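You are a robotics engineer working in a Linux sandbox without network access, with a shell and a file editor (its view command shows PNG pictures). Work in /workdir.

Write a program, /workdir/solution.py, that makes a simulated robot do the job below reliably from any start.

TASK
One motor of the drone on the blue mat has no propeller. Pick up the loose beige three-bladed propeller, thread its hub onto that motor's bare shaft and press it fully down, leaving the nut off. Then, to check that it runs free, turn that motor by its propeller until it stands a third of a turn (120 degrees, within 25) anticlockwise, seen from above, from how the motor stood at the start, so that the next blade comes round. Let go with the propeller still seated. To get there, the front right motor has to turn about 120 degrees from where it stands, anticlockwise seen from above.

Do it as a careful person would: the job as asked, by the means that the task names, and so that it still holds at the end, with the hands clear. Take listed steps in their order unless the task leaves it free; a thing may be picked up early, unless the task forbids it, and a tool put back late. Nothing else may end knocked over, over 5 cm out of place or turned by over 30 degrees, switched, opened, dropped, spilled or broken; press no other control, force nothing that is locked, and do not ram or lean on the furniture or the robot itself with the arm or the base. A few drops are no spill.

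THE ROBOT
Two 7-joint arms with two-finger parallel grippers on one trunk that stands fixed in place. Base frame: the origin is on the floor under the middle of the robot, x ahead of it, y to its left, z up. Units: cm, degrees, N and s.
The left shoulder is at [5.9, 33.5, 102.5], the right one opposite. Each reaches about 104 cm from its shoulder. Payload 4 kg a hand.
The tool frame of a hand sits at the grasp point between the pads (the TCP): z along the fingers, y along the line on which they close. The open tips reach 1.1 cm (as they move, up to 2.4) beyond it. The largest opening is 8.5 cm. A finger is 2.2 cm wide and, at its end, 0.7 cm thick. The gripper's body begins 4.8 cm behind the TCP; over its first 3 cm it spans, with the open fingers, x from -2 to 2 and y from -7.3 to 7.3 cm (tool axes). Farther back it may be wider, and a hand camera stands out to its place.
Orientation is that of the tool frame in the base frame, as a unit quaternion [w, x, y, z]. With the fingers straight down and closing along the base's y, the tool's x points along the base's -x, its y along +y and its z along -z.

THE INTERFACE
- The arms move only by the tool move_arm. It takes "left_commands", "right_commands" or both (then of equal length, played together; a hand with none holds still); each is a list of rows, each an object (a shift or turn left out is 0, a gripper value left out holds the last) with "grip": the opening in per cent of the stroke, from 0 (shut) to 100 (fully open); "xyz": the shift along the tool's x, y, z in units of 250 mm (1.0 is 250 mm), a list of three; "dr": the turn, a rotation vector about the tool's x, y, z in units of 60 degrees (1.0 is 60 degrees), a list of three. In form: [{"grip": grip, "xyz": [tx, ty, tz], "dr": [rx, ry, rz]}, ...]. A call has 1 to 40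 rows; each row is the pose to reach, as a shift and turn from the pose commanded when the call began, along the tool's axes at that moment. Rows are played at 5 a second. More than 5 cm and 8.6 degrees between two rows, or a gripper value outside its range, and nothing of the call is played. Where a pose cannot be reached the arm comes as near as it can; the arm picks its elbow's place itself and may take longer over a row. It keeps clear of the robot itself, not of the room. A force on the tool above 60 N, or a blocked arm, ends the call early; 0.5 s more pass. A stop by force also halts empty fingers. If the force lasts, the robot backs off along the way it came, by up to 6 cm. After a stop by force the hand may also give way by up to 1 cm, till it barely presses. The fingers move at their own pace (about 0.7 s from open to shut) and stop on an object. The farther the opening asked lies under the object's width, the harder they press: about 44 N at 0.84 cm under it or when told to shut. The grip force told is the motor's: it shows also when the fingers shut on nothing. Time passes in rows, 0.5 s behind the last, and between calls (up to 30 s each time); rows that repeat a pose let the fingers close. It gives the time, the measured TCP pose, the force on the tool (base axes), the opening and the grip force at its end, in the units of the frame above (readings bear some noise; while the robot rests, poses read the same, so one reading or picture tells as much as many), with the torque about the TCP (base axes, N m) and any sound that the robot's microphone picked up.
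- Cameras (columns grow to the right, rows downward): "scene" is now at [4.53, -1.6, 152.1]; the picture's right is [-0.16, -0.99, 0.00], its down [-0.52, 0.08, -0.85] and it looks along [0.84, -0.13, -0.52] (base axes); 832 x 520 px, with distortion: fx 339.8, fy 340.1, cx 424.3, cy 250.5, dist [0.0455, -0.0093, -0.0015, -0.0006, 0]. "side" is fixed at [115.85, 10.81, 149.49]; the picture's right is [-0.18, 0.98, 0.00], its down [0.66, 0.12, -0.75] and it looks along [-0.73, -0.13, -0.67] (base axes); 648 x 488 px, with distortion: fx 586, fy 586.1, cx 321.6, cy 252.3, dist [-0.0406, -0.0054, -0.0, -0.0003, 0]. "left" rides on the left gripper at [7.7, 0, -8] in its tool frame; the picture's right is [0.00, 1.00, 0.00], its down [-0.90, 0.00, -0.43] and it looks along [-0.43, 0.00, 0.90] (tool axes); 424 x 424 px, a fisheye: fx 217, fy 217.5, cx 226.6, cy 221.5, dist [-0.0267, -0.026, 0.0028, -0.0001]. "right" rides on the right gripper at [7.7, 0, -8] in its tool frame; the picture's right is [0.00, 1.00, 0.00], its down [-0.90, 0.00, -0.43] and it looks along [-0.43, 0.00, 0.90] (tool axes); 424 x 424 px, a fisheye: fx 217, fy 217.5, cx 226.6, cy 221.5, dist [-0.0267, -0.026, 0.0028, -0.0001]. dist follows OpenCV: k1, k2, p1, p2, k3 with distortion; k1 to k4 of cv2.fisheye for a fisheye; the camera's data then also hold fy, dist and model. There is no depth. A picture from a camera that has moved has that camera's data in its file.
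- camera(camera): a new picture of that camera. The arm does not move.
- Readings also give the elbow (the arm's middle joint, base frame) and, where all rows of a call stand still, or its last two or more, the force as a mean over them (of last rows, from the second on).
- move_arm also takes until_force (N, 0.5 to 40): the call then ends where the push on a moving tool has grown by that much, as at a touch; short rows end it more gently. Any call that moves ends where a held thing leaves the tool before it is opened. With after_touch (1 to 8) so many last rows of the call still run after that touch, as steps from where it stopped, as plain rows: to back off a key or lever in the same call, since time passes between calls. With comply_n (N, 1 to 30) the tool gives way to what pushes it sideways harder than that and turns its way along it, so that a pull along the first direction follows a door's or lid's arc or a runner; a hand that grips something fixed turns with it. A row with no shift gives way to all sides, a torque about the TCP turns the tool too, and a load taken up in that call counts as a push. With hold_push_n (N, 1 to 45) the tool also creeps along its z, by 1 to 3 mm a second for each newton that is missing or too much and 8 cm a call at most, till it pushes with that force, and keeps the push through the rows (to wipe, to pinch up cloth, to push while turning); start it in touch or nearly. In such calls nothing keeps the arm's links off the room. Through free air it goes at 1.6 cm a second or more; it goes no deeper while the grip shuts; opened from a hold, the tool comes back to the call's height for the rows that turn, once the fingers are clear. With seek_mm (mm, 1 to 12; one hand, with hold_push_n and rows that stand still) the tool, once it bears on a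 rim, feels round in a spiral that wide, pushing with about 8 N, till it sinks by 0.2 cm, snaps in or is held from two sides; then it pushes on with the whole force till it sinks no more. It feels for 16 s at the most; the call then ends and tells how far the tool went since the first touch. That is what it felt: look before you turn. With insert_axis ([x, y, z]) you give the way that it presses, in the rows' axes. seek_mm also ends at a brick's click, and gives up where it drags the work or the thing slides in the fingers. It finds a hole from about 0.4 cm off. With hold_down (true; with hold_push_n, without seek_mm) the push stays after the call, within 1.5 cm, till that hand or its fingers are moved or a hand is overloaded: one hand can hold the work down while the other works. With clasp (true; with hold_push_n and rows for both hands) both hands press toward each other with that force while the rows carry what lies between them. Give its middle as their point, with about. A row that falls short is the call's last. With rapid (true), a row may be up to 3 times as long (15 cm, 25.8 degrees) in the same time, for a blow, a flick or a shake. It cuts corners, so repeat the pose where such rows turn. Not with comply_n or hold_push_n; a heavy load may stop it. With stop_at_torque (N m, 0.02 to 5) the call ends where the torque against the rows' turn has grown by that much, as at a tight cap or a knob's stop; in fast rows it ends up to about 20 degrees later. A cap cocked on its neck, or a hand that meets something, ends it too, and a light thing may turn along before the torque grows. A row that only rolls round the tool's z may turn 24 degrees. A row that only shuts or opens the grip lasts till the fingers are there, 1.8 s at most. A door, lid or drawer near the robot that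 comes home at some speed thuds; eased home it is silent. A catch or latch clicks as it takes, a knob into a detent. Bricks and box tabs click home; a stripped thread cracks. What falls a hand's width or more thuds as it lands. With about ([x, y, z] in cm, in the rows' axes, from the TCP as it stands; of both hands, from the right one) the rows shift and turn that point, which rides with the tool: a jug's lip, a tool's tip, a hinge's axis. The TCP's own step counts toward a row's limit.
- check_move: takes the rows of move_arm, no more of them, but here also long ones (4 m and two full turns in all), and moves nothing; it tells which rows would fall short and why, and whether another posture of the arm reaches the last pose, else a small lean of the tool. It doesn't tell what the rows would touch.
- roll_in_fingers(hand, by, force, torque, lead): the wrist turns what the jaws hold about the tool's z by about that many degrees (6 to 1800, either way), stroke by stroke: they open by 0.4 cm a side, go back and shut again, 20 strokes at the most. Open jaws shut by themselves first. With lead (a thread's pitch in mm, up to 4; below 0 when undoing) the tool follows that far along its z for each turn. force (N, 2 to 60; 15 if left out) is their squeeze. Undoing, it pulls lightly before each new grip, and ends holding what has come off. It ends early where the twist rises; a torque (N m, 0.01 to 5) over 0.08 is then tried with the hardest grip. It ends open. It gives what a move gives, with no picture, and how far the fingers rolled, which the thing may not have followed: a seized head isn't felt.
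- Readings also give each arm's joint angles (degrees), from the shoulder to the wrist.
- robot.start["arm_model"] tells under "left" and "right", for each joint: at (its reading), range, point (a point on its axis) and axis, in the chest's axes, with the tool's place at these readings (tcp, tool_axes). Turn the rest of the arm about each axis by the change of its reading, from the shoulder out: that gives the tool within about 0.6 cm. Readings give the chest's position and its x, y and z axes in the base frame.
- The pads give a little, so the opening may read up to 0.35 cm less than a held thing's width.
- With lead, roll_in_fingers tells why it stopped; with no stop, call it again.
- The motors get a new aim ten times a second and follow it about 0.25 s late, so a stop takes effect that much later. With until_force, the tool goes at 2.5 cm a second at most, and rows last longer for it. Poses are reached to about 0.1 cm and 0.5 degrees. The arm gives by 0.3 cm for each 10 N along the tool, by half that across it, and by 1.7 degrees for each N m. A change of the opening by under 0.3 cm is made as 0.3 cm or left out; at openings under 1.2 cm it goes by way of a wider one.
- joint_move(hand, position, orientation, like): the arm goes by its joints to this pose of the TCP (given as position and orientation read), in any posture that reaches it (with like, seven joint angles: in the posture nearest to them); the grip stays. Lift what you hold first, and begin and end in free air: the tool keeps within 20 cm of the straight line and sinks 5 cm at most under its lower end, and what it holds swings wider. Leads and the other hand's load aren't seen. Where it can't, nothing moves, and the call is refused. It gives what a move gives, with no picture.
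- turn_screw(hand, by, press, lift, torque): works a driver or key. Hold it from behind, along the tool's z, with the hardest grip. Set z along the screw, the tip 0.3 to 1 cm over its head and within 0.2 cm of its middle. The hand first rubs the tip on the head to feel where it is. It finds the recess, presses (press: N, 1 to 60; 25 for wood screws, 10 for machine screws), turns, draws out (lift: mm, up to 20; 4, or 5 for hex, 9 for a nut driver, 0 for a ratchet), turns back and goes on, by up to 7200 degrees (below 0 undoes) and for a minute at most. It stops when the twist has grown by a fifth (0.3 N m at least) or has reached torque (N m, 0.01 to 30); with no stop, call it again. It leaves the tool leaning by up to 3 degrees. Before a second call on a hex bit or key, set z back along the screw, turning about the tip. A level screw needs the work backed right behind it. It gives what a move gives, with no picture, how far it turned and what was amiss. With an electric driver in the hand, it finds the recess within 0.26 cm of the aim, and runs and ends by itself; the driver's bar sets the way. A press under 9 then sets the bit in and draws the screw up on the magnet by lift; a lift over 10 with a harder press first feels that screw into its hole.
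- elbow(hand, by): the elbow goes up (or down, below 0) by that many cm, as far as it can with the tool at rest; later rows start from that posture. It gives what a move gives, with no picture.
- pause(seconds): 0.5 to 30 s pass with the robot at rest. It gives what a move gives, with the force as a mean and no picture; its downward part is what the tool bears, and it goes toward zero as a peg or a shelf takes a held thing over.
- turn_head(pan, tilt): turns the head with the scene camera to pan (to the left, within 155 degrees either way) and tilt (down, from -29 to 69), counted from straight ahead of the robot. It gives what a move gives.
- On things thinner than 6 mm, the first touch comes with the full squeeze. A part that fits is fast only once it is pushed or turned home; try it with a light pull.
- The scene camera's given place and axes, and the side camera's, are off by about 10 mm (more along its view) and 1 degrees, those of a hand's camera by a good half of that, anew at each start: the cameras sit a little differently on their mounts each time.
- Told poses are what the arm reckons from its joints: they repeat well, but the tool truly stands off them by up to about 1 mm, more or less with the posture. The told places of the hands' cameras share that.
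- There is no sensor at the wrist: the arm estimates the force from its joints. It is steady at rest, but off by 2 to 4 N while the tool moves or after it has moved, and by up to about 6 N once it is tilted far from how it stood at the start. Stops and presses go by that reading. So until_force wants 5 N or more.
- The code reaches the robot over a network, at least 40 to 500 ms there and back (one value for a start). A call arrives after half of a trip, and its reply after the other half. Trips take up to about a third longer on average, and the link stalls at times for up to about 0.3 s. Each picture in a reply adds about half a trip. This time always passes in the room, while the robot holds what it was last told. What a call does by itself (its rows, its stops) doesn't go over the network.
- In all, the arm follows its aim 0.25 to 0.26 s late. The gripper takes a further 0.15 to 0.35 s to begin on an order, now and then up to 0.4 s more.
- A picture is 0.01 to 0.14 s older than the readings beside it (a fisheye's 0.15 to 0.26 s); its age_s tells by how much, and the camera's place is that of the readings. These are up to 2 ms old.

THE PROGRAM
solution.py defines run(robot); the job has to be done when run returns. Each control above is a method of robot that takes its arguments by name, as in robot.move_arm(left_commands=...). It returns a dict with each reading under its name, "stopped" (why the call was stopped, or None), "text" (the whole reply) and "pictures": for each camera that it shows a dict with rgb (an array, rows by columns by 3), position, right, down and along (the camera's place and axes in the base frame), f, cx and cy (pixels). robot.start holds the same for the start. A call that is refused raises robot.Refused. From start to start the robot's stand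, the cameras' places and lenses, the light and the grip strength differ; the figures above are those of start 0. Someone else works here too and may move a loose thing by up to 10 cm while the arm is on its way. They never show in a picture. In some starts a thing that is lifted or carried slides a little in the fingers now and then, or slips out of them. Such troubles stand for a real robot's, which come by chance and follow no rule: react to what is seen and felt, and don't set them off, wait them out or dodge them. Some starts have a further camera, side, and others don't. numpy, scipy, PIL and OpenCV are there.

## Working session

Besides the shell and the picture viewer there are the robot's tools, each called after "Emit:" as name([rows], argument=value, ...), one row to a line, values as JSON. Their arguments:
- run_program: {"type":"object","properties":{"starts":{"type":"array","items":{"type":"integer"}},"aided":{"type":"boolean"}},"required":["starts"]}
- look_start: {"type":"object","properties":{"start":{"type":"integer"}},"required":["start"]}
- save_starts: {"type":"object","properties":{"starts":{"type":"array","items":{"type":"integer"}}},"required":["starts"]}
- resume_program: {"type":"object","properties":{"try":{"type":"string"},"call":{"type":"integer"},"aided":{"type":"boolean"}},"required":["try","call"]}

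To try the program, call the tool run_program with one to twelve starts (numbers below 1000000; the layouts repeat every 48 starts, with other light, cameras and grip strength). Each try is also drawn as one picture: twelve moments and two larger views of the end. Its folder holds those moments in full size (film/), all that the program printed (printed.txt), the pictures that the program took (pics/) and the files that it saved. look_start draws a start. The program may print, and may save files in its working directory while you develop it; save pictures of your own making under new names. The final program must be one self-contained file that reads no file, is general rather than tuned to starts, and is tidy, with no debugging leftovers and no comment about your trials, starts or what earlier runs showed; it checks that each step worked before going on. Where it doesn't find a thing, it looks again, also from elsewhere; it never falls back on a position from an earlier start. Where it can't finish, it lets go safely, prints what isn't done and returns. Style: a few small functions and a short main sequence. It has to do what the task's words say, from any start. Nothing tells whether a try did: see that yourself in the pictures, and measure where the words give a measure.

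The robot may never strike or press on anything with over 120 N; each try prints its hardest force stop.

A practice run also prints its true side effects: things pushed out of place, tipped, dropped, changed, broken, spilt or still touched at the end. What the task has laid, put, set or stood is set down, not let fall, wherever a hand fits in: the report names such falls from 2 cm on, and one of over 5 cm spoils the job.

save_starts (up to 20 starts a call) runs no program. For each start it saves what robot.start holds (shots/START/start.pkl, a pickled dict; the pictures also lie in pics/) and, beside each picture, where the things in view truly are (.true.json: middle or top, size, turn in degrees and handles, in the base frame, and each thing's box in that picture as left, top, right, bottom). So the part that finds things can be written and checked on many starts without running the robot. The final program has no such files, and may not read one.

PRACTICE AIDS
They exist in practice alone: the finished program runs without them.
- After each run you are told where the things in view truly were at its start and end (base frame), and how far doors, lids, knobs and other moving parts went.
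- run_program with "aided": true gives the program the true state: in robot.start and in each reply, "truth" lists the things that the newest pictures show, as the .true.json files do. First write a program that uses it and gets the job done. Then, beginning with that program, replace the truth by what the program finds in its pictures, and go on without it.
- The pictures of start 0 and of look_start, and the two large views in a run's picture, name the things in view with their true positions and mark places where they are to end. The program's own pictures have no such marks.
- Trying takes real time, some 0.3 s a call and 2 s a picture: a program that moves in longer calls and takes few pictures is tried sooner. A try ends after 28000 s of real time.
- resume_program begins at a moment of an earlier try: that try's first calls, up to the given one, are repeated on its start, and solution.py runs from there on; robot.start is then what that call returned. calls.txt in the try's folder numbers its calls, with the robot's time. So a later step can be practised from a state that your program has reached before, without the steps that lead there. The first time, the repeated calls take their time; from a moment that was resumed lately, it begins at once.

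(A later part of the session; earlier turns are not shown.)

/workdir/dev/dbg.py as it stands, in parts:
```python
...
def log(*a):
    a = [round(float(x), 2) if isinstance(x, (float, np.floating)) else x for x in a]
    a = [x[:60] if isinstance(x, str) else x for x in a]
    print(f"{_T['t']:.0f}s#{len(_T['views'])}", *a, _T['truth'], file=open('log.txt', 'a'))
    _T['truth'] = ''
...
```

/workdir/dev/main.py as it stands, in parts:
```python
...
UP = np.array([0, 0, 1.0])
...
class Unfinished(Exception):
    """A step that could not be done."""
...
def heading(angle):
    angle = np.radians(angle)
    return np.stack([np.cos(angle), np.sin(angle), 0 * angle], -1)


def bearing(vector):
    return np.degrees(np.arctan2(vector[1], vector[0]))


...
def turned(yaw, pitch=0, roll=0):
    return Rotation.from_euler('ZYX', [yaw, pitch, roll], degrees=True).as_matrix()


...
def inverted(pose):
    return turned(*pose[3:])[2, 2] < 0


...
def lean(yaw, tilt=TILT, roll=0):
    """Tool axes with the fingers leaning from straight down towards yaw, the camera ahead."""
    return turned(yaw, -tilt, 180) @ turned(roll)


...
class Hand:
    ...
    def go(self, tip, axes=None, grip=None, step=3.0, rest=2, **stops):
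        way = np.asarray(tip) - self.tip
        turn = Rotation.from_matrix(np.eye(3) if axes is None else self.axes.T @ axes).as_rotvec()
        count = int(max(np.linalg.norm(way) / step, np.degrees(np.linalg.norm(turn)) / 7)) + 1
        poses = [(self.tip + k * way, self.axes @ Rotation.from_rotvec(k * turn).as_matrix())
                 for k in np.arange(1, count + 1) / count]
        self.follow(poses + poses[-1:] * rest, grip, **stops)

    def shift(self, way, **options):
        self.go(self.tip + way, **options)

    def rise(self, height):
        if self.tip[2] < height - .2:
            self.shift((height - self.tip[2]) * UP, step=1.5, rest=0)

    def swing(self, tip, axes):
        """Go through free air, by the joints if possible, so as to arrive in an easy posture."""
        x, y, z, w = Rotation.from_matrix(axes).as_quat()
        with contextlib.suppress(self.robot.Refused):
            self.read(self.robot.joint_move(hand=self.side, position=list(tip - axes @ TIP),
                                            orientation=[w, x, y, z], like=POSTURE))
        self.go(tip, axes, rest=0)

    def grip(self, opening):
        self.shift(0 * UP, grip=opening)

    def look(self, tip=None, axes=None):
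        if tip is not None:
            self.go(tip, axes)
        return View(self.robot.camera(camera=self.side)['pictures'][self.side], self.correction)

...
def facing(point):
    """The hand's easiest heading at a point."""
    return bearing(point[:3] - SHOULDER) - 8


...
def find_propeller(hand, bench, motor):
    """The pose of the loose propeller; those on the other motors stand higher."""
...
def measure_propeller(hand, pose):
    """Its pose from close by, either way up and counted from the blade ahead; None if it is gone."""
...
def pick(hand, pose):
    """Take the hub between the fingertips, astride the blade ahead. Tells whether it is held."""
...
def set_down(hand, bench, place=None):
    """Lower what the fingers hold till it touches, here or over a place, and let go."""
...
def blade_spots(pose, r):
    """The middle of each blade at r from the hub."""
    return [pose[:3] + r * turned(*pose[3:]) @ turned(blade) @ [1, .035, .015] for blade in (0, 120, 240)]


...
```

```bash
cd /workdir; sed -n 420,900p dev/main.py
```

```text
        views = [hand.look([60, across + side, 104], lean(20, 28)) for side in (7, -7)]
        below = hand.tip + [18, 7, -24]
        pairs = shared_features(views, below)
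        if pairs:
            plane = grid(np.r_[below[:2], bench_height(pairs)], 45, .3)
            inside = mat_area(views[1], plane)[1]
            if inside.sum() * .3 ** 2 > 300:
                return plane[inside].mean(0)
    raise Unfinished('the blue mat was not found')


def look_round(hand, centre):
    """Views of the bench round centre, from varied poses."""
    yaw = facing(centre) + 10
    over = centre + turned(yaw) @ [-11, 5, CLEAR]
    poses = [([0, 0, 2], 0, 35, 50), ([-3, 0, 2], 0, 35, -50), ([-4, 0, 0], 0, 22, 0),
             ([4, 0, 0], 0, 45, 0), ([0, -4, 0], -35, 38, 0), ([0, 4, 0], 35, 38, 0)]
    hand.rise(over[2])
    hand.grip(100)
    return [hand.look(over + way, lean(yaw + turn, tilt, roll)) for way, turn, tilt, roll in poses]


def survey(hand, mat):
    """Calibrate the camera over the mat; returns the views and the bench's height."""
    for aside in ([0, 0, 0], [-3, 3, 3]):
        views = look_round(hand, mat + aside)
        pairs = shared_features(views, mat + turned(facing(mat) + 10) @ [-11, 5, 0])
        if len(pairs) > 5:
            correction, miss = calibrate(views, pairs)
            log('calib', correction[:3], np.degrees(correction[3:]), miss, sum(len(p[1]) for p in pairs), bench_height(pairs))
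            if miss < .6:
                hand.correction = correction
                return views, bench_height(pairs)
    raise Unfinished('the hand camera could not be calibrated')


def measure_motor(hand, place):
    """The bare motor's pose (or None) from two close views, between the blades of a held propeller."""
    yaw = facing(place)
    views = [hand.look(place + 3.5 * UP - 5 * heading(yaw - FLATS + gap), lean(yaw)) for gap in (60, -60)]
    score, pose = search_motor(views, place)
    log('motor', score, pose)
    return pose if score > .45 else None, views[-1]


def find_motor(hand, mat, views=()):
    """The pose of the bare motor, confirmed from close by."""
    for aside in ([0, 0, 0], [-4, 3, 0], [0, -14, 0], [9, 0, 0]):
        for guess in spot_motor(views or look_round(hand, mat + aside), mat):
            hand.rise(mat[2] + CLEAR)
            hand.go(np.r_[guess[:2], mat[2] + CLEAR], lean(facing(guess)), grip=20, rest=0)
            hand.go(guess[:3] + 4 * UP, step=1.5, rest=0)
            pose, _ = measure_motor(hand, guess[:3])
            if pose is not None:
                return pose
        views = ()
    raise Unfinished('the bare motor was not found')


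def fallen_propeller(hand, bench, motor):
    """The pose of a propeller that lies by the bare motor or leans on it, or None. Notes the motor's turn, too."""
    yaw = facing(motor.top)
    over = np.r_[motor.top[:2], bench + CLEAR]
    views = [hand.look(over + turned(yaw) @ [back, side, 0], lean(yaw))
             for back, side in ((-13, -6), (-6, -7), (-6, 7), (-13, 6))]
    match, seen = search_motor(views, motor.top)
    log('wide motor', match, seen - np.r_[motor.top, motor.spokes], motor.turn)
    if match > .18:
        motor.note(seen)
    guesses = spot_propeller(views, motor.top - UP, 9)
    score, pose = best_of(search_propeller(views, np.r_[guess[:2], bench]) for guess in guesses)
    if score < 33:
        return None
    log('fallen', score, pose[:3] - motor.top, pose[3:], slant(pose))
    return fit_propeller(views, [pose], [.1, .1, .3, 2, 4, 4])[1]


def find_propeller(hand, bench, motor):
    """The pose of the loose propeller; those on the other motors stand higher."""
    hand.rise(bench + CLEAR)
    for aside in ([-19, 8], [-29, 16], [-29, -4], [-8, 18], [-14, -12], [2, 4]):
        over = np.r_[motor.top[:2] + aside, bench + CLEAR]
        hand.go(over - [0, 4, 0], lean(facing(over)), grip=100)
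        views = [hand.look(), hand.look(over + [0, 4, 0])]
        for guess in spot_propeller(views, over - CLEAR * UP, 28):
            score, pose = fit_propeller(views, [guess], [.2, .2, .4, 3, 5, 5], gaps=(.4, .15))
            log('prop', guess[:4], score, pose)
            if score > 25 and -1 < pose[2] - bench < 2.7 and apart(pose, motor.top) > 8:
                return pose
        pose = fallen_propeller(hand, bench, motor)
        if pose is not None:
            return pose
    raise Unfinished('the loose propeller was not found')


def measure_propeller(hand, pose):
    """Its pose from close by, either way up and counted from the blade ahead; None if it is gone."""
    level = slant(pose) < 15
    yaw = facing(pose) + wrap(pose[3] + FLATS - facing(pose), 120)
    axes, over = lean(yaw if level else facing(pose)), pose[:3] + (5 if level else 6.5) * UP
    hand.go(np.r_[pose[:2], hand.tip[2]], axes, grip=50, rest=0)
    views = [hand.look(over + turned(yaw) @ way, axes) for way in ([-1, 3, 2], [-1, -3, 2], [-1, 0, 0])]
    frame = turned(*pose[3:]) @ turned(yaw - FLATS - pose[3])
    guesses = [np.r_[pose[:3], angles(frame @ side)] for side in (np.eye(3), turned(3, 0, 180))]
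    score, pose = fit_propeller(views, guesses, [.15, .15, .3, 3, 3, 3])
    still_there, pose = fit_propeller(views[-1:], [pose], [.03, .03, 0, .5, 0, 0], gaps=(.08,))
    log('close', score, slant(pose), still_there, pose)
    return pose if min(score, still_there) > 18 else None


def hub_in_hand(hand, view):
    """The held hub, from the fingertips in tool axes, and the hand's tilt that levels it; None if it sits badly."""
    yaw = bearing(hand.axes[:, 2])
    guesses = [np.r_[hand.tip + .25 * UP - .2 * heading(yaw), yaw - turn, pitch, 0]
               for turn in (5, FLATS, 35) for pitch in (-8, 8)]
    score, pose = fit_propeller([view], guesses, [.15, .15, 0, 3, 3, 0], AHEAD)
    log('in hand', hand.width, score, turned(-yaw) @ (pose[:3] - hand.tip), pose[3] - yaw, pose[4])
    if score > 22 and abs(pose[4]) < 18 and np.linalg.norm(pose[:3] - hand.tip) < 1:
        return hand.axes.T @ (pose[:3] - hand.tip), TILT + pose[4] - np.clip(pose[4], -3, 3)
    return None


def check_seat(hand, motor, expected_yaw=None, expected_turn=0):
    """The yaw of the propeller if it sits level on the motor, else None. Brings the motor's turn up to date."""
    hand.rise(motor.top[2] + 4)
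    hand.grip(70)
    yaw = facing(motor.top)
    for back in (-2.5, -5):
        views = [hand.look(motor.top + turned(yaw) @ [back, side, 4.5], lean(yaw)) for side in (-2, 3)]
        for guess in spot_propeller(views, motor.top + SEATED * UP, 8)[:1]:
            score, pose = fit_propeller(views, [guess], [.15, .15, .3, 3, 3, 3])
            match, seen = fit_motor(views, np.r_[pose[:2], motor.top[2]], (0, 0, 0, 4), pose)
            log('on motor', score, pose[:3] - motor.top, pose[3:], match, seen[3])
            if score > 15 and match > .3 and 0 < pose[2] - motor.top[2] < ON_TIP - .4 and abs(pose[4:]).max() < 10:
                ahead = 0 if expected_yaw is None else wrap(pose[3] - expected_yaw, 120)
                motor.note(seen, expected_turn + ahead)
                return pose[3]
    return None


def drone_outline(views, place):
    """The points round a place, counted from it, at which something hides the mat in every view."""
    plane = grid(place - 1.8 * UP, 14, .3)
    blue, inside = np.any([mat_area(view, plane) for view in views], axis=0)
    return (plane - place)[cv2.morphologyEx(np.uint8(inside & ~blue), cv2.MORPH_OPEN, np.ones((3, 3))) > 0]


# ---------------------------------------------------------------- the steps

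def pick(hand, pose):
    """Take the hub between the fingertips, astride the blade ahead. Tells whether it is held."""
    frame = upright(pose) @ turned(FLATS)
    axes, ahead, up = frame @ lean(0), frame[:, 0], frame[:, 2]
    hand.go(pose[:3] + .5 * ahead + 1.0 * up, axes, grip=19)
    hand.go(pose[:3] + .5 * ahead - 1.1 * up, axes, step=.08, rest=0, until_force=5)
    pinch = pose[:3] + max((hand.tip - pose[:3]) @ up + .18, -.35) * up
    log('touch', hand.tip - pose[:3], hand.tip[2], hand.stopped)
    hand.go(pinch + .5 * ahead, axes, rest=1)
    hand.go(pinch - .1 * ahead, axes, step=.08, rest=1)
    hand.grip(0)
    log('gripped', hand.width, hand.tip - pose[:3])
    return hand.holds_hub()


def lower_hub(hand, hub, tilt, target):
    """Bring the hub over target, on the bell's top, and lower it till it touches. Tells whether it slid on."""
    def height():
        return (hand.tip + hand.axes @ hub - target)[2]

    axes, hover = lean(facing(target), tilt), ON_TIP + .6
    hand.go(target + (hover + .5) * UP - axes @ hub, axes)
    errors = []  # log
    for _ in range(9):
        # The joints stick in small sideways steps, so each correction ends with a run downwards.
        error = target + hover * UP - hand.tip - hand.axes @ hub
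        errors.append(error[:2])  # log
        if not hand.holds_hub() or (np.linalg.norm(error[:2]) < .035 and abs(error[2]) < .2):
            break
        aim = hand.tip + error * [.6, .6, 1]
        hand.follow([(aim + rise * UP, hand.axes) for rise in (.4, .8, .8, .6, .4, .2, .1, 0)])
    for force in (5, 8):
        if hand.holds_hub() and (force == 5 or ON_TIP - .7 < height() < ON_TIP - .35 or height() > ON_TIP + .3):
            hand.shift((SEATED + .25 - height()) * UP, step=.06, rest=0, until_force=force)
    log('lowered', np.int32(100 * np.array(errors)).tolist(), hand.tip + hand.axes @ hub - target, hand.width, hand.stopped)
    return height() < ON_TIP - .7


def thread(hand, motor):
    """Feel for the shaft with the held hub, round the place where it is seen. Tells whether it slid on."""
    offsets = [0 * UP] * 2 + [r * heading(a) for r in (.08, .16) for a in (180, 0, 240, 60, 300, 120)]
    for offset in offsets:
        hand.rise(motor.top[2] + 3.5)
        if not hand.holds_hub():
            return False
        pose, view = measure_motor(hand, motor.top)
        motor.lost = pose is None and hand.holds_hub()
        held = hub_in_hand(hand, view) if pose is not None and hand.holds_hub() else None
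        if held is None:
            return False
        motor.note(pose)
        if lower_hub(hand, *held, motor.top + offset - .04 * heading(facing(motor.top))):
            return True
    return False


def release(hand):
    hand.grip(22 if hand.width > .8 else 45)
    hand.shift(.3 * heading(bearing(hand.axes[:, 2])), rest=0)
    hand.shift(2.5 * UP, step=.8, rest=0)


def set_down(hand, bench, place=None):
    """Lower what the fingers hold till it touches, here or over a place, and let go."""
    if hand.width > .04 and hand.squeezing:
        if place is not None:
            hand.rise(bench + 7)
            hand.go(np.r_[place[:2], hand.tip[2]], step=2, rest=1)
        hand.go(np.r_[hand.tip[:2], bench - .4], step=.2, rest=0, until_force=8)
        hand.shift(.2 * UP, rest=0)
    log('set down', hand.width, hand.tip)
    release(hand)


def blade_spots(pose, r):
    """The middle of each blade at r from the hub."""
    return [pose[:3] + r * turned(*pose[3:]) @ turned(blade) @ [1, .035, .015] for blade in (0, 120, 240)]


def choose_blade(pose, motor, misses):
    """A spot near the tip of a blade that is raised and clear of the drone; the next such one after a miss."""
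    def clear(spot):
        gaps = np.linalg.norm((motor.top + motor.drone - spot)[:, :2], axis=1)
        return gaps.min(initial=3.5) + 2 * max(spot[2] - motor.top[2] + 1, 0)

    def merit(spot):
        askew = abs(wrap(bearing(spot - pose[:3]) - facing(spot), 180))
        return min(clear(spot), 3.5) + 3 * min(spot[2] - motor.top[2] + BELL, 1) - askew / 90

    spots = sorted(blade_spots(pose, 5.5), key=merit, reverse=True)
    log('merits', np.array([[*(spot - motor.top), clear(spot), merit(spot)] for spot in spots]).round(1).tolist())
    spots = [spot for spot in spots if clear(spot) > 2.5] or spots
    return spots[misses % len(spots)]


def lift_by_blade(hand, pose, spot):
    """Pinch a blade at spot, and raise it a little unless it hangs on something. Tells whether it came up."""
    yaw = facing(spot) + np.clip(wrap(bearing(spot - pose[:3]) - facing(spot), 180), -65, 65)
    tilt = np.clip(2.5 * (apart(spot, SHOULDER) - 62), 15, TILT)  # as upright as the arm's reach allows
    hand.rise(spot[2] + 7)
    hand.go(np.r_[spot[:2], hand.tip[2]], lean(yaw, tilt), grip=24)
    hand.go(spot + 1.5 * UP, step=1, until_force=10)
    hand.go(spot - .9 * UP, step=.08, rest=0, until_force=5)
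    log('blade', spot - pose[:3], hand.tip - spot, spot, hand.stopped)
    hand.shift(.06 * UP, rest=0)
    hand.grip(0)
    log('pinched', hand.width)
    if .04 < hand.width < 1.25:
        hand.shift(3.5 * UP, step=.3, rest=0, until_force=7)
        log('lifted' if not hand.stopped else 'not lifted', hand.width, hand.stopped)
        return not hand.stopped
    return False


def move_clear(hand, pose, spot, motor, spare):
    """Carry the propeller by a spot on a blade a short way, from the motor and towards the spare place."""
    if lift_by_blade(hand, pose, spot):
        way = heading(bearing(pose[:3] - motor.top)) + heading(bearing(spare - pose[:3]))
        hand.shift(8 * heading(bearing(way)), step=.5, rest=0, until_force=7)
        log('carried', hand.width, hand.stopped)
    set_down(hand, spare[2])


def turn_over(hand, pose, bench):
    """A pinch stands a blade nearly on edge; with some more roll the propeller topples to its other side."""
    spot = max(blade_spots(pose, 4.5), key=lambda spot: spot @ heading(facing(pose)))
    along = bearing(spot - pose[:3])
    if lift_by_blade(hand, pose, spot):
        hand.go(hand.tip + 1.5 * UP, turned(along, 0, 55) @ turned(-along) @ hand.axes)
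    set_down(hand, bench)
    hand.rise(bench + CLEAR + 5)
    hand.swing(hand.tip, lean(facing(pose)))


def fetch(hand, pose, motor, spare, misses):
    """Take the propeller by its hub if it lies fit for that, else lay it out better. Tells whether it is held."""
    pose = measure_propeller(hand, pose)
    if pose is None:
        return False
    if slant(pose) > 13 or apart(pose, motor.top) < (8 if misses % 2 else 4.7):
        move_clear(hand, pose, choose_blade(pose, motor, misses), motor, spare)
    elif inverted(pose) and apart(pose, spare) < 4:
        turn_over(hand, pose, spare[2])
    elif pick(hand, pose) and not inverted(pose):
        return True
    else:
        set_down(hand, spare[2], spare)
    return False


def mount(hand, mat, motor):
    """Fetch the propeller and thread it onto the shaft, again if it is lost on the way. Returns its yaw there."""
    places = []
    for _ in range(20):
        if motor.lost:
            motor.note(find_motor(hand, mat))
        pose = find_propeller(hand, mat[2], motor)
        misses = sum(apart(pose, place) < 1 for place in places)
        places.append(np.r_[pose[:2], mat[2]])
        spare = places[0] - 7 * heading(facing(places[0]))  # free bench, a little nearer than where it first lay
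        on_shaft = apart(pose, motor.top) < .5 and slant(pose) < 12
        if not on_shaft:
            if not fetch(hand, pose, motor, spare, misses):
                continue
            if thread(hand, motor):
                release(hand)
            else:
                set_down(hand, mat[2], spare)
        if on_shaft or apart(hand.tip, motor.top) < 1.5:
            yaw = check_seat(hand, motor)
            if yaw is not None:
                return yaw
    raise Unfinished('the propeller did not go onto the shaft')


def press(hand, motor):
    """Push on the hub on both sides of the shaft, harder each time, until it snaps home."""
    for force in (12, 18, 26):
        hand.go(motor.top + 2.8 * UP, lean(facing(motor.top)), grip=10)
        hand.go(motor.top + 1.5 * UP, step=.3, until_force=8)
        hand.shift(-3 * UP, step=.08, rest=0, until_force=force)
        down = hand.tip[2] - motor.top[2] < SEATED + .6
        log('pressed', hand.tip - motor.top, hand.width, hand.stopped, hand.snaps)
        # The fingers open before they lift, lest they have closed on the shaft.
        hand.follow([(hand.tip + rise * UP, hand.axes) for rise in (.1, .2, .3, .3, .3, .3)], grip=24)
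        hand.rise(motor.top[2] + 2.8)
        if down and hand.snaps:
            return
    if not down:
        raise Unfinished('the hub did not go fully down')


def push_blade(hand, motor, yaw, by):
    """Sweep with a fingertip the blade whose way lies farthest from the drone. Returns how far it was swept."""
    way, axes, outward = np.sign(by), lean(facing(motor.top)), bearing(-motor.drone.sum(0))
    course = np.linspace(yaw - 45 * way, yaw + by - 17 * way, int(abs(by) / 4) + 8)
    course += outward + wrap(course.mean() - outward, 120) - course.mean()
    arc = motor.top + 4 * heading(course) + .15 * UP
    hand.go(arc[0] + 3.2 * UP, axes, grip=0)
    hand.go(arc[0], axes, step=.5, rest=0, until_force=8)
    if hand.tip[2] > arc[0, 2] + .25:
        log('pushed not', hand.stopped)
        return 0
    hand.follow([(tip, axes) for tip in arc], until_force=10)
    reached = np.linalg.norm(arc - hand.tip, axis=1).argmin()
    log('pushed', course[0], by, hand.stopped, course[-1] - course[reached])
    hand.follow([(tip, axes) for tip in arc[reached::-1][:4]], until_force=10)
    return way * max(abs(by) - abs(course[-1] - course[reached]), 0)


def turn(hand, motor, yaw):
    """Turn the motor by its propeller, last seen at yaw, until it stands at the goal."""
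    swept = 0
    for _ in range(8):
        yaw = check_seat(hand, motor, yaw + swept, swept)
        if yaw is None:
            raise Unfinished('the propeller is not seated')
        log('to go', GOAL - motor.turn)
        if abs(GOAL - motor.turn) < 9:
            return
        swept = push_blade(hand, motor, yaw, np.clip(GOAL - motor.turn, -130, 130))
    raise Unfinished('the motor did not follow its propeller')


def run(robot):
    hand, undone = Hand(robot, 'right'), ['threading the propeller', 'pressing it down', 'turning the motor']
    try:
        Hand(robot, 'left').go([38, 38, 112], rest=0)
        mat = find_mat(hand)
        views, mat[2] = survey(hand, mat)
        pose = find_motor(hand, mat, views)
        motor = Motor(pose, drone_outline(views, pose[:3]))
        log('side', bearing(-motor.drone.sum(0)), len(motor.drone))
        yaw = mount(hand, mat, motor)
        undone.pop(0)
        press(hand, motor)
        undone.pop(0)
        turn(hand, motor, yaw)
        print(f'Done: the propeller is seated and the motor has turned by {motor.turn:.0f} degrees.')
    except (Unfinished, robot.Refused) as reason:
        print(f'Not done: {", ".join(undone)} ({reason}).')
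    hand.shift(10 * UP)
```

```bash
cd /workdir; cat dev/dbg.py; echo ------; cat dev/trouble2.py; echo ------; cat dev/exp_inv.py; echo -----; cat dev/lg.sh dev/lg2.sh; ls runs | tail -20
```

```text
# ---- development hooks
import pickle as _pk, time as _time
np.set_printoptions(precision=2, suppress=True, linewidth=200)
_T = {'truth': '', 'views': [], 't': 0, 'q': None}
def log(*a):
    a = [round(float(x), 2) if isinstance(x, (float, np.floating)) else x for x in a]
    a = [x[:60] if isinstance(x, str) else x for x in a]
    print(f"{_T['t']:.0f}s#{len(_T['views'])}", *a, _T['truth'], file=open('log.txt', 'a'))
    _T['truth'] = ''
_look, _read = Hand.look, Hand.read
def _rd(self, r):
    _read(self, r); _T['t'] = r['time']; _T['q'] = r['right_joint angles']
    _T.setdefault('j6', []).append(r['right_elbow'][1])
    _T['F'] = np.array(r['right_force'])
    if r['stopped'] and 'as much as was asked' not in r['stopped']: log('STOP', r['stopped'][20:80], r['stopped'][80:140], self.tip)
    elif r['stopped']: self.stopped = f"touch F{_T['F']}"
    snd = [l for l in r['text'].split('\n') if 'sound' in l or 'hear' in l]
    if snd: log('SOUND', *snd)
def _lk(self, tip=None, axes=None):
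    if tip is not None:
        self.go(tip, axes)
        if np.linalg.norm(self.tip - tip) > .5: log('SHORT', tip, self.tip, np.array(_T['q']))
    r = self.robot.camera(camera=self.side); tr = r.get('truth', [])
    c = [t for t in tr if t['name'] == 'propeller']; m = [t for t in tr if t['name'] == 'front right motor']
    if m: _T.setdefault('m0', m[0]['centre'])
    if 'm0' in _T: c = [t for t in c if t['centre'][2] < 83.9 or (t['centre'][0] < _T['m0'][0] + 8 and t['centre'][1] > _T['m0'][1] - 10)]
    if tr: _T['truth'] = '| T ' + ' '.join(f"{t['centre']} y{t['yaw']} t{t.get('tilt')}" for t in c[:1]) + ''.join(f" M{t['centre'][:2]} {t['now']}" for t in m)
    _T['views'].append(dict(pic=r['pictures'][self.side], corr=self.correction, tip=self.tip, axes=self.axes, width=self.width, truth=tr, q=_T['q']))
    return View(r['pictures'][self.side], self.correction)
Hand.look, Hand.read = _lk, _rd
_run = run
def run(robot):
    t0 = _time.process_time()
    try: _run(robot)
    finally:
        _pk.dump(_T['views'], open('views.pkl', 'wb')); log('cpu', round(_time.process_time() - t0), 'elbow y', max(_T.get('j6', [0])), min(_T.get('j6', [0])))
------

# ---- repeated drops by the motor (development only)
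_pick, _mount, _thread = pick, mount, thread
_S = {'drops': 0}
def thread(hand, motor):
    rng = np.random.default_rng(int(abs(hand.correction[0]) * 1e7) + _S['drops'])
    if _S['drops'] >= DROPS: return _thread(hand, motor)
    _S['drops'] += 1
    yaw = facing(motor.top); kind = rng.integers(2)
    if kind == 0: at = motor.top + 2.8 * UP + rng.uniform(.05, .35) * heading(rng.uniform(0, 360))
    else: at = motor.top + 3.5 * UP - rng.uniform(.5, 5) * heading(yaw - FLATS + rng.uniform(-60, 60))
    hand.rise(motor.top[2] + 3.5); hand.go(np.r_[at[:2], motor.top[2] + 3.5], lean(yaw)); hand.go(at); hand.grip(22); hand.rise(motor.top[2] + 7); hand.grip(0); hand.look()
    log('DROPPED', _S['drops'], at - motor.top)
    return False
def mount(hand, mat, motor):
    for _ in range(1):
        try: return _mount(hand, mat, motor)
        except Unfinished as e:
            log('UNFINISHED', str(e))
            if 'did not go' not in str(e): raise
    raise Unfinished('gave up')
_fetch = fetch
def fetch(hand, pose, motor, spare, misses):
    if FLIP and not _S.get('flipped'):
        _S['flipped'] = True
        pose = measure_propeller(hand, pose); pick(hand, pose); set_down(hand, spare[2], spare); hand.rise(spare[2] + 9)
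        turn_over(hand, measure_propeller(hand, np.r_[spare[:2], pose[2:]]), spare[2]); log('FLIPPED'); return False
    return _fetch(hand, pose, motor, spare, misses)
------

# ---- pinches on an inverted propeller (development only)
def mount(hand, mat, motor):
    pose = find_propeller(hand, mat[2], motor); pose = measure_propeller(hand, pose); pick(hand, pose)
    base = pose[:3] + [-7, -3, 0]
    set_down(hand, base); pose[:3] = base
    trials = list(TRIALS)
    for _ in range(len(trials) + 5):
        hand.rise(mat[2] + 9)
        new = measure_propeller(hand, np.r_[pose[:4] * [1, 1, 1, 1], 0, 0]) if not _T.get('far') else None
        if new is None: new = measure_propeller(hand, find_propeller(hand, mat[2], motor))
        pose = new; inv = slant(pose) > 90
        if not trials: break
        r, tilt, back = trials.pop(0) if inv else (5.7, 35, .1)
        spots = [pose[:3] + turned(*pose[3:]) @ turned(b) @ [r, .035 * r, 0] for b in (0, 120, 240)]
        spot = min(spots, key=lambda s: abs(wrap(bearing(s - pose[:3]) - facing(s), 360))); along = bearing(spot - pose[:3])
        hand.go(spot + 2.5 * UP, lean(along, tilt), grip=24, rest=1)
        hand.go(spot - 1.2 * UP, step=.08, rest=0, until_force=5); z = hand.tip[2]
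        hand.shift(back * UP, rest=0); hand.grip(0); w0 = hand.width; t0 = hand.tip
        hand.shift(3 * UP, step=.5); w1 = hand.width; hand.look()
        log('RES', inv, r, tilt, back, 'z', z, pose[2], spot[2], 'w', w0, w1)
        _T['far'] = w1 > .04
        if w1 > .04:
            if not inv: hand.rise(mat[2] + 8); hand.go(hand.tip, turned(along, 0, 55) @ turned(-along) @ hand.axes)
            hand.shift((base - pose[:3]) * [1, 1, 0])
            hand.go(np.r_[hand.tip[:2], t0[2]], step=.2, rest=0, until_force=6); hand.shift(.1 * UP, rest=0)
        release(hand)
        if not inv: hand.rise(mat[2] + 15); hand.swing(hand.tip, lean(facing(base)))
    raise Unfinished('experiment over')
-----
#!/bin/bash
# compact log
for d in "$@"; do echo "== $d"; grep -v "peak\|SOUND\| prop \|calib\|side\|cpu" runs/$d/log.txt | tr -s ' ' | sed 's/\[ /[/g; s/ M\[.*//' | cut -c1-170; done
#!/bin/bash
# recovery log
for d in "$@"; do echo "== $d"; python3 - "$d" <<'P'
import sys,re,numpy as np
L=open(f'/workdir/runs/{sys.argv[1]}/log.txt').read().split('\n'); out=''; top=None
def arr(s): return np.array(s.split(),float)
def f(a): return '('+' '.join(f'{x:.1f}' for x in a)+')'
for l in L:
    w=l.split(); 
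    if len(w)<2: continue
    k=w[0].split('#')[1]; A=re.findall(r'\[([^]]*)\]',l)
    if w[1]=='motor' and float(w[2])>.45: top=arr(A[0])[:3]
    elif w[1] in('DROPPED','FLIPPED','UNFINISHED'): out+='\n'+w[1]
    elif w[1]=='close':
        p=arr(A[0]); t=re.search(r' t(\d+)',l); m=re.search(r'M\[[^]]*\] (\S+)',l)
        out+=f"\n #{k} {f(p[:3]-top)} y{p[3]:.0f} p{p[4]:.0f} r{p[5]:.0f} t{t and t.group(1)} M{m and m.group(1)}"+(' WEAK' if min(float(w[2]),float(w[4]))<=18 else '')
    elif w[1]=='blade': s=arr(A[0]); d=arr(A[1]); out+=f" blade{np.degrees(np.arctan2(s[1],s[0])):.0f} h{arr(A[2])[2]-top[2]:.1f} d{d[2]:.1f}"+('' if 'touch' in l else ' free')+(' OFF'+f(d[:2]) if np.linalg.norm(d[:2])>.35 else '')
    elif w[1]=='wide': out+=f' [m{w[3]}]'
    elif w[1]=='carried': out+=' CARRYSTOP' if 'touch' in l else ''
    elif w[1]=='pushed': out+=' pushed'+(' not' if 'not' in l else '')+(' TOUCH' if 'touch' in l else '')
    elif w[1]=='pinched': out+=' w'+w[2]
    elif w[1]=='not': out+=' NOT'+(' touch' if 'touch' in l else '')
    elif w[1]=='set' : out+=' down'+w[3]
    elif w[1]=='gripped': out+=' hub'+w[2]
    elif w[1]=='STOP': out+=' STOP:'+l.split('): ')[-1][:24]
    elif w[1]=='SHORT': out+=' SHORT'
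    elif w[1]=='lowered': out+=' lowered'+f(arr(A[-2 if 'touch' in l else -1]))
    elif w[1]=='to': out+=' togo'+w[3]
print(out.strip())
P
done
036_start32
037_start32
038_start31
038_start32
038_start33
038_start34
039_start32
040_start34
041_start31
041_start32
041_start33
041_start34
042_start31
042_start35
042_start37
043_start34
044_start33
044_start35
044_start37
044_start38
```

```bash
cd /workdir; for d in runs/044*; do echo $d; ls $d | head; done; grep -h "blade\|pinched\|lifted" runs/044*37*/log.txt | cut -c1-220 | head -40
```

```text
runs/044_start33
calls.txt
film
film.png
log.txt
pics
printed.txt
solution.py
views.pkl
runs/044_start35
calls.txt
film
film.png
log.txt
pics
printed.txt
solution.py
views.pkl
runs/044_start37
calls.txt
film
film.png
log.txt
pics
printed.txt
solution.py
views.pkl
runs/044_start38
calls.txt
film
film.png
log.txt
pics
printed.txt
solution.py
views.pkl
113s#18 blade [4.49 0.31 0.05] [-0.05 -0.03 -0.47] [58.68 -2.99 80.45] touch F[ 1.1 -0.2  1.6] 
116s#18 pinched 0.16 
119s#18 lifted 0.16 None 
164s#23 blade [ 3.36  2.99 -0.06] [ 0.    0.01 -0.17] [58.35 -3.58 80.15] touch F[1.6 0.  0.8] 
167s#23 pinched 0.16 
168s#23 not lifted 0.0 stopped in row 4 (right hand): the held thing left the tool; 
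247s#33 blade [ 3.66  2.62 -0.04] [ 0.03 -0.01 -0.27] [57.88 -0.71 80.26] touch F[0.6 0.  1.9] 
250s#33 pinched 0.2 
251s#33 not lifted 0.0 stopped in row 4 (right hand): the held thing left the tool; 
286s#38 blade [ 3.71  2.56 -0.06] [ 0.01 -0.04 -0.2 ] [57.66 -1.02 80.19] touch F[2.7 0.9 0.3] 
289s#38 pinched 0.28 
291s#38 not lifted 0.0 stopped in row 6 (right hand): the held thing left the tool; 
326s#43 blade [ 3.84  2.36 -0.05] [-0.06  0.03 -0.16] [56.62 -1.1  80.14] touch F[ 1.8 -0.6  2. ] 
328s#43 pinched 0.0 
364s#48 blade [ 3.73  2.53 -0.06] [-0.01  0.01 -0.24] [56.48 -1.32 80.22] touch F[1.  0.3 2.6] 
366s#48 pinched 0.2 
367s#48 not lifted 0.0 stopped in row 4 (right hand): the held thing left the tool; 
402s#53 blade [ 3.57  2.74 -0.1 ] [-0.02 -0.   -0.22] [56.5  -1.84 80.19] touch F[2.6 0.4 2.3] 
405s#53 pinched 0.2 
406s#53 not lifted 0.0 stopped in row 4 (right hand): the held thing left the tool; 
442s#58 blade [ 2.92  3.43 -0.07] [ 0.   -0.03 -0.27] [56.79 -2.63 80.25] touch F[ 3.  -0.6  0.8] 
445s#58 pinched 0.0 
481s#63 blade [ 3.13  3.23 -0.07] [ 0.03 -0.05 -0.22] [57.08 -3.03 80.19] touch F[ 1.9 -1.5  2.1] 
484s#63 pinched 0.28 
485s#63 not lifted 0.0 stopped in row 4 (right hand): the held thing left the tool; 
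564s#73 blade [ 2.88  3.46 -0.06] [-0.01 -0.08 -0.18] [56.99  0.12 80.17] touch F[0.7 0.2 1.6] 
567s#73 pinched 0.24 
568s#73 not lifted 0.0 stopped in row 4 (right hand): the held thing left the tool; 
604s#78 blade [ 2.74  3.58 -0.03] [ 0.   -0.   -0.18] [57.24 -0.6  80.13] touch F[ 0.9 -0.4  1.7] 
607s#78 pinched 0.0 
644s#83 blade [ 2.82  3.51 -0.04] [ 0.02 -0.07 -0.2 ] [57.59 -0.93 80.19] touch F[1.7 0.  1.7] 
646s#83 pinched 0.24 
648s#83 not lifted 0.0 stopped in row 5 (right hand): the held thing left the tool; 
686s#88 blade [ 2.    4.04 -0.06] [ 0.04  0.02 -0.21] [57.84 -1.67 80.19] touch F[1.3 0.6 3.2] 
688s#88 pinched 0.24 
690s#88 not lifted 0.0 stopped in row 4 (right hand): the held thing left the tool; 
729s#93 blade [ 1.7   4.17 -0.08] [-0.01  0.03 -0.28] [58.23 -2.2  80.25] touch F[ 2.9 -2.8  1.7] 
732s#93 pinched 0.0 
816s#103 blade [ 1.99  4.04 -0.04] [-0.04  0.02 -0.21] [56.11  0.93 80.2 ] touch F[ 2.7  0.2 -0.4] 
820s#103 pinched 0.0 
```

View /workdir/start0/pics/000_side.png

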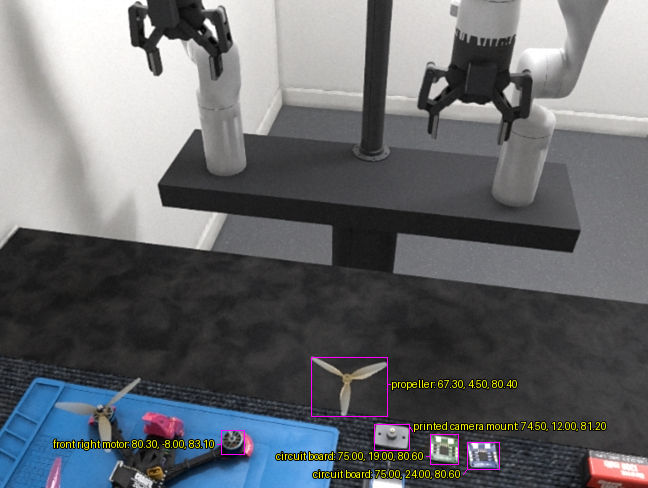

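```bash
cd /workdir; grep -h "RES" runs/043_start34/log.txt | tr -s ' ' | cut -c1-150; dev/lg2.sh 044_start38 | cut -c1-150 | head -24
```

```text
113s#19 RES False 5.7 35 0.1 z 80.03 80.33 80.35 w 0.2 0.2 | T [55.1, 1.5, 85.0] y-126.0 t65 M[75.3, -8.0] -0.0
164s#25 RES True 5.7 35 -0.1 z 80.03 80.28 80.28 w 0.12 0.04 | T [55.9, -1.4, 84.8] y93.0 t116 M[75.3, -8.0] -0.0
206s#34 RES True 5.7 10 -0.1 z 80.02 80.25 80.23 w 0.24 0.08 | T [55.6, -0.3, 85.1] y73.0 t112 M[75.3, -8.0] -0.0
245s#40 RES True 4.5 10 -0.1 z 80.04 80.31 80.31 w 0.4 0.12 | T [54.6, 4.2, 84.4] y56.0 t114 M[75.3, -8.0] -0.0
284s#46 RES True 3 10 -0.1 z 80.04 80.21 80.18 w 0.56 0.12 | T [55.2, 3.0, 83.5] y46.0 t119 M[75.3, -8.0] -0.0
326s#52 RES True 5.7 10 0.05 z 80.03 80.26 80.28 w 0.12 0.08 | T [54.7, 2.6, 84.6] y65.0 t111 M[75.3, -8.0] -0.0
368s#58 RES True 4.5 10 0.05 z 80.04 80.21 80.26 w 0.28 0.08 | T [51.6, 1.1, 83.7] y44.0 t113 M[75.3, -8.0] -0.0
407s#64 RES True 3 10 0.05 z 80.02 80.21 80.22 w 0.52 0.12 | T [52.1, 1.5, 83.1] y19.0 t119 M[75.3, -8.0] -0.0
447s#70 RES True 6 0 0 z 80.02 80.16 80.17 w 0.08 0.04 | T [52.6, 2.0, 84.4] y1.0 t114 M[75.3, -8.0] -0.0
489s#79 RES True 5.7 35 -0.2 z 80.01 80.26 80.24 w 0.0 0.0 | T [51.2, 2.5, 80.4] y-18.0 t180 M[75.3, -8.0] -0.0
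517s#83 RES True 5.7 20 -0.1 z 80.05 80.13 80.15 w 0.16 0.08 | T [51.1, 2.9, 84.2] y-9.0 t115 M[75.3, -8.0] -0.0
556s#89 RES True 4.5 20 -0.1 z 80.02 80.13 80.14 w 0.36 0.08 | T [53.0, 3.1, 83.5] y-27.0 t114 M[75.3, -8.0] -0.0
597s#95 RES True 6 10 -0.1 z 80.04 80.3 80.35 w 0.04 0.0 | T [54.6, 2.3, 80.4] y-49.0 t180 M[75.3, -8.0] -0.0
== 044_start38
#15 (-14.3 12.8 -3.1) y3 p-1 r-0 t2 M-0.0 hub1.21 down1.21
 #18 (-20.6 9.5 -3.1) y1 p0 r0 t0 M-0.0 blade3 h-3.1 d-0.5 w0.15 down0.15
FLIPPED
 #23 (-19.5 5.4 -3.2) y47 p1 r180 t180 M-0.0 hub1.21 down1.21
 #28 (-20.6 9.4 -3.2) y38 p1 r181 t180 M-0.0 blade37 h-3.3 d-0.3 w0.19 STOP:the held thing left the  NOT down0.0
 #33 (-19.8 8.0 -3.2) y50 p1 r180 t180 M-0.0 blade49 h-3.3 d-0.3 w0.19 STOP:the held thing left the  NOT down0.0
 #38 (-19.3 7.3 -3.2) y54 p0 r-180 t180 M-0.0 blade52 h-3.2 d-0.4 w0.15 STOP:the held thing left the  NOT down0.0
 #43 (-19.6 6.9 -3.2) y54 p0 r-179 t180 M-0.0 blade52 h-3.3 d-0.4 w0.19 STOP:the held thing left the  NOT down0.0
 #48 (-18.8 5.8 -3.2) y-55 p1 r180 t180 M-0.0 hub1.21 down1.21
 #53 (-20.6 9.7 -3.2) y57 p1 r-180 t180 M-0.0 blade55 h-3.3 d-0.3 w0.28 STOP:the held thing left the  NOT down0.0
 #58 (-20.6 8.7 -3.2) y61 p1 r-179 t180 M-0.0 blade59 h-3.3 d-0.3 w0.25 STOP:the held thing left the  NOT down0.0
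 #63 (-20.7 8.5 -3.2) y60 p0 r181 t180 M-0.0 blade58 h-3.3 d-0.3 w0.25 STOP:the held thing left the  NOT down0.0
 #68 (-22.5 7.8 -3.1) y56 p0 r-180 t180 M-0.0 blade54 h-3.2 d-0.4 w0.12 STOP:the held thing left the  NOT down0.0
 #73 (-22.1 7.1 -3.2) y59 p0 r-179 t180 M-0.0 blade57 h-3.3 d-0.4 w0.0 down0.0
 #78 (-22.0 6.6 -3.3) y62 p0 r-179 t180 M-0.0 blade60 h-3.4 d-0.2 w0.25 STOP:the held thing left the  NOT down0.0
 #83 (-21.7 5.9 -3.2) y-53 p1 r180 t180 M-0.0 blade65 h-3.2 d-0.4 w0.28 STOP:the held thing left the  NOT down0.0
 #88 (-22.2 5.0 -3.1) y64 p0 r-180 t180 M-0.0 hub1.21 down1.21
 #93 (-20.6 9.4 -3.2) y58 p0 r-180 t180 M-0.0 blade56 h-3.3 d-0.3 w0.19 STOP:the held thing left the  NOT down0.0
 #98 (-20.1 8.3 -3.2) y-53 p1 r180 t180 M-0.0 blade65 h-3.2 d-0.5 w0.25 STOP:the held thing left the  NOT down0.0
 #103 (-20.3 7.4 -3.1) y-52 p1 r180 t180 M-0.0 blade66 h-3.2 d-0.5 w0.0 down0.0
 #108 (-19.8 6.9 -3.1) y-53 p1 r180 tNone MNone blade65 h-3.1 d-0.5 w0.25 STOP:the held thing left the  NOT down0.0
 #113 (-19.4 6.1 -3.2) y-53 p1 r180 t180 M-0.0 blade65 h-3.2 d-0.4 STOP:the held thing left the  w0.0 down0.0
UNFINISHED
```

```bash
cd /workdir; cat > dev/exp_inv2.py <<'E'

# ---- pinches on an inverted propeller (development only)
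def mount(hand, mat, motor):
    pose = find_propeller(hand, mat[2], motor); pose = measure_propeller(hand, pose); pick(hand, pose)
    bench = mat[2]
    base = np.r_[pose[:2], bench] - 7 * heading(facing(pose))
    set_down(hand, bench, base); pose[:3] = base + .3 * UP
    trials = list(TRIALS); far = False
    for _ in range(2 * len(trials) + 5):
        hand.rise(bench + 9)
        new = measure_propeller(hand, np.r_[pose[:4], 0, 0]) if not far else None
        if new is None: new = measure_propeller(hand, find_propeller(hand, bench, motor))
        pose = new; inv = inverted(pose)
        if not trials: break
        r, tilt, back, step = trials.pop(0) if inv else (4.5, 15, .06, .3)
        spot = max(blade_spots(pose, r), key=lambda s: s @ heading(facing(pose))); along = bearing(spot - pose[:3])
        hand.go(np.r_[spot[:2], hand.tip[2]], lean(along, tilt), grip=24)
        hand.go(spot + 1.5 * UP, step=1)
        hand.go(spot - .9 * UP, step=.08, rest=0, until_force=5); z = hand.tip[2]
        hand.shift(back * UP, rest=0); z1 = hand.tip[2]; hand.grip(0); w0 = hand.width; t0 = hand.tip
        hand.shift(3.5 * UP, step=step, rest=0, until_force=7); w1 = hand.width; st = hand.stopped; hand.look()
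        log('RES', inv, r, tilt, back, step, 'z', z, z1, t0[2], 'w', w0, w1, bool(st))
        far = w1 > .02 and not st
        if far:
            if not inv: hand.go(hand.tip + 1.5 * UP, turned(along, 0, 55) @ turned(-along) @ hand.axes)
            hand.shift((base - pose[:3]) * [1, 1, 0])
        set_down(hand, bench)
        if not inv: hand.rise(mat[2] + 18); hand.swing(hand.tip, lean(facing(base)))
    raise Unfinished('experiment over')
E
(cat dev/main.py dev/dbg.py; echo "TRIALS=[(3,15,-.1,.3),(3,15,.06,.3),(4.5,15,-.1,.3),(3,10,-.1,.5),(2.4,15,-.05,.3),(3.6,15,-.05,.3),(3,25,-.1,.3),(3,15,-.2,.3),(3,15,0,.3)]"; cat dev/exp_inv2.py) > solution.py; python3 -m py_compile solution.py
```

```text
(no output)
```

Emit:
run_program(starts=[37,38], aided=true)

```text
start 37: the program ran to its end; ended at 485 s after 305 calls; force stops 0; side effects: prop fr tipped; picture: runs/045_start37/film.png
truly, at the start (base frame, cm): front right motor middle [75.3, -13.0, 83.1], turned to -0.0 degrees (shut 0.0, open 360.0); propeller middle [62.3, -0.5, 80.4], turned -90.0 degrees; propeller nut middle [74.8, -31.1, 84.8], turned -90.0 degrees
truly, at the end (base frame, cm): front right motor middle [75.3, -13.0, 83.1], turned to -0.0 degrees (shut 0.0, open 360.0); propeller middle [55.9, -2.3, 80.4], turned 57.0 degrees; brass insert middle [69.5, 7.0, 82.2], slid to 0.0 (shut 0.0, open 0.5); printed camera mount middle [69.5, 7.0, 81.2], turned -90.0 degrees; circuit board middle [70.0, 14.0, 80.6], turned -90.0 degrees; solder reel middle [79.5, 7.0, 84.3], turned to -0.0 degrees (shut 0.0, open 360.0); circuit board middle [70.0, 19.0, 80.6], turned -82.0 degrees; solder dispenser middle [78.6, 7.0, 82.9], turned -90.0 degrees; racing drone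 middle [81.8, -22.2, 85.3], turned 116.0 degrees; propeller nut middle [74.8, -31.1, 84.8], turned -90.0 degrees; front battery strap middle [84.1, -22.3, 86.5], turned to -0.0 degrees (shut -12.0, open 35.0); propeller middle [74.6, -32.5, 84.2], turned -90.0 degrees; front left motor middle [74.8, -31.1, 83.1], turned to -0.0 degrees (shut 0.0, open 360.0); propeller nut middle [88.9, -13.4, 84.9], turned -90.0 degrees; propeller middle [89.7, -12.6, 84.2], turned -90.0 degrees; rear right motor middle [88.9, -13.4, 83.1], turned to -0.0 degrees (shut 0.0, open 360.0)
truly, parts that move: front right motor turns from 0 (shut) to 360 (open) degrees: -0 at the start, -0 to -0 on the way, -0 at the end; brass insert slides from 0 (shut) to 5 (open) mm: 0 at the start, 0 to 0 on the way, 0 at the end; solder reel turns from 0 (shut) to 360 (open) degrees: -0 at the start, -0 to -0 on the way, -0 at the end; front left motor turns from 0 (shut) to 360 (open) degrees: -0 at the start, -0 to -0 on the way, -0 at the end; front battery strap turns from -12 (shut) to 35 (open) degrees: -0 at the start, -0 to -0 on the way, -0 at the end; rear battery strap turns from -12 (shut) to 35 (open) degrees: 0 at the start, 0 to 0 on the way, 0 at the end; rear right motor turns from 0 (shut) to 360 (open) degrees: -0 at the start, -0 to -0 on the way, -0 at the end; rear left motor turns from 0 (shut) to 360 (open) degrees: -0 at the start, -0 to -0 on the way, -0 at the end
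Not done: threading the propeller, pressing it down, turning the motor (experiment over).

start 38: the program ran to its end; ended at 864 s after 499 calls; force stops 0; side effects: prop fr tipped; picture: runs/045_start38/film.png
truly, at the start (base frame, cm): front right motor middle [75.3, -8.0, 83.1], turned to -0.0 degrees (shut 0.0, open 360.0); propeller middle [62.3, 4.5, 80.4], turned -90.0 degrees
truly, at the end (base frame, cm): front right motor middle [75.3, -8.0, 83.1], turned to -0.0 degrees (shut 0.0, open 360.0); propeller middle [55.1, 2.3, 80.4], turned 95.0 degrees; printed camera mount middle [69.5, 12.0, 81.2], turned -90.0 degrees; circuit board middle [70.0, 19.0, 80.6], turned -90.0 degrees; solder reel middle [79.5, 12.0, 84.3], turned to -0.0 degrees (shut 0.0, open 360.0); circuit board middle [70.0, 24.0, 80.6], turned -82.0 degrees; solder dispenser middle [78.6, 12.0, 82.9], turned -90.0 degrees; racing drone middle [81.8, -17.2, 85.3], turned 116.0 degrees; propeller nut middle [74.8, -26.1, 84.8], turned -90.0 degrees; propeller middle [74.6, -27.5, 84.2], turned -90.0 degrees; front battery strap middle [84.1, -17.3, 86.5], turned to -0.0 degrees (shut -12.0, open 35.0); front left motor middle [74.8, -26.1, 83.1], turned to -0.0 degrees (shut 0.0, open 360.0); propeller nut middle [88.9, -8.4, 84.9], turned -90.0 degrees; propeller middle [89.7, -7.6, 84.2], turned -90.0 degrees; rear battery strap middle [86.7, -16.7, 86.5], turned to 0.0 degrees (shut -12.0, open 35.0); rear right motor middle [88.9, -8.4, 83.1], turned to -0.0 degrees (shut 0.0, open 360.0)
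truly, parts that move: front right motor turns from 0 (shut) to 360 (open) degrees: -0 at the start, -0 to -0 on the way, -0 at the end; front left motor turns from 0 (shut) to 360 (open) degrees: -0 at the start, -0 to -0 on the way, -0 at the end; front battery strap turns from -12 (shut) to 35 (open) degrees: -0 at the start, -0 to -0 on the way, -0 at the end; rear battery strap turns from -12 (shut) to 35 (open) degrees: 0 at the start, 0 to 0 on the way, 0 at the end; solder reel turns from 0 (shut) to 360 (open) degrees: -0 at the start, -0 to -0 on the way, -0 at the end; rear right motor turns from 0 (shut) to 360 (open) degrees: -0 at the start, -0 to -0 on the way, -0 at the end; rear left motor turns from 0 (shut) to 360 (open) degrees: -0 at the start, -0 to -0 on the way, -0 at the end; brass insert slides from 0 (shut) to 5 (open) mm: 0 at the start, 0 to 0 on the way, 0 at the end
Not done: threading the propeller, pressing it down, turning the motor (experiment over).
```

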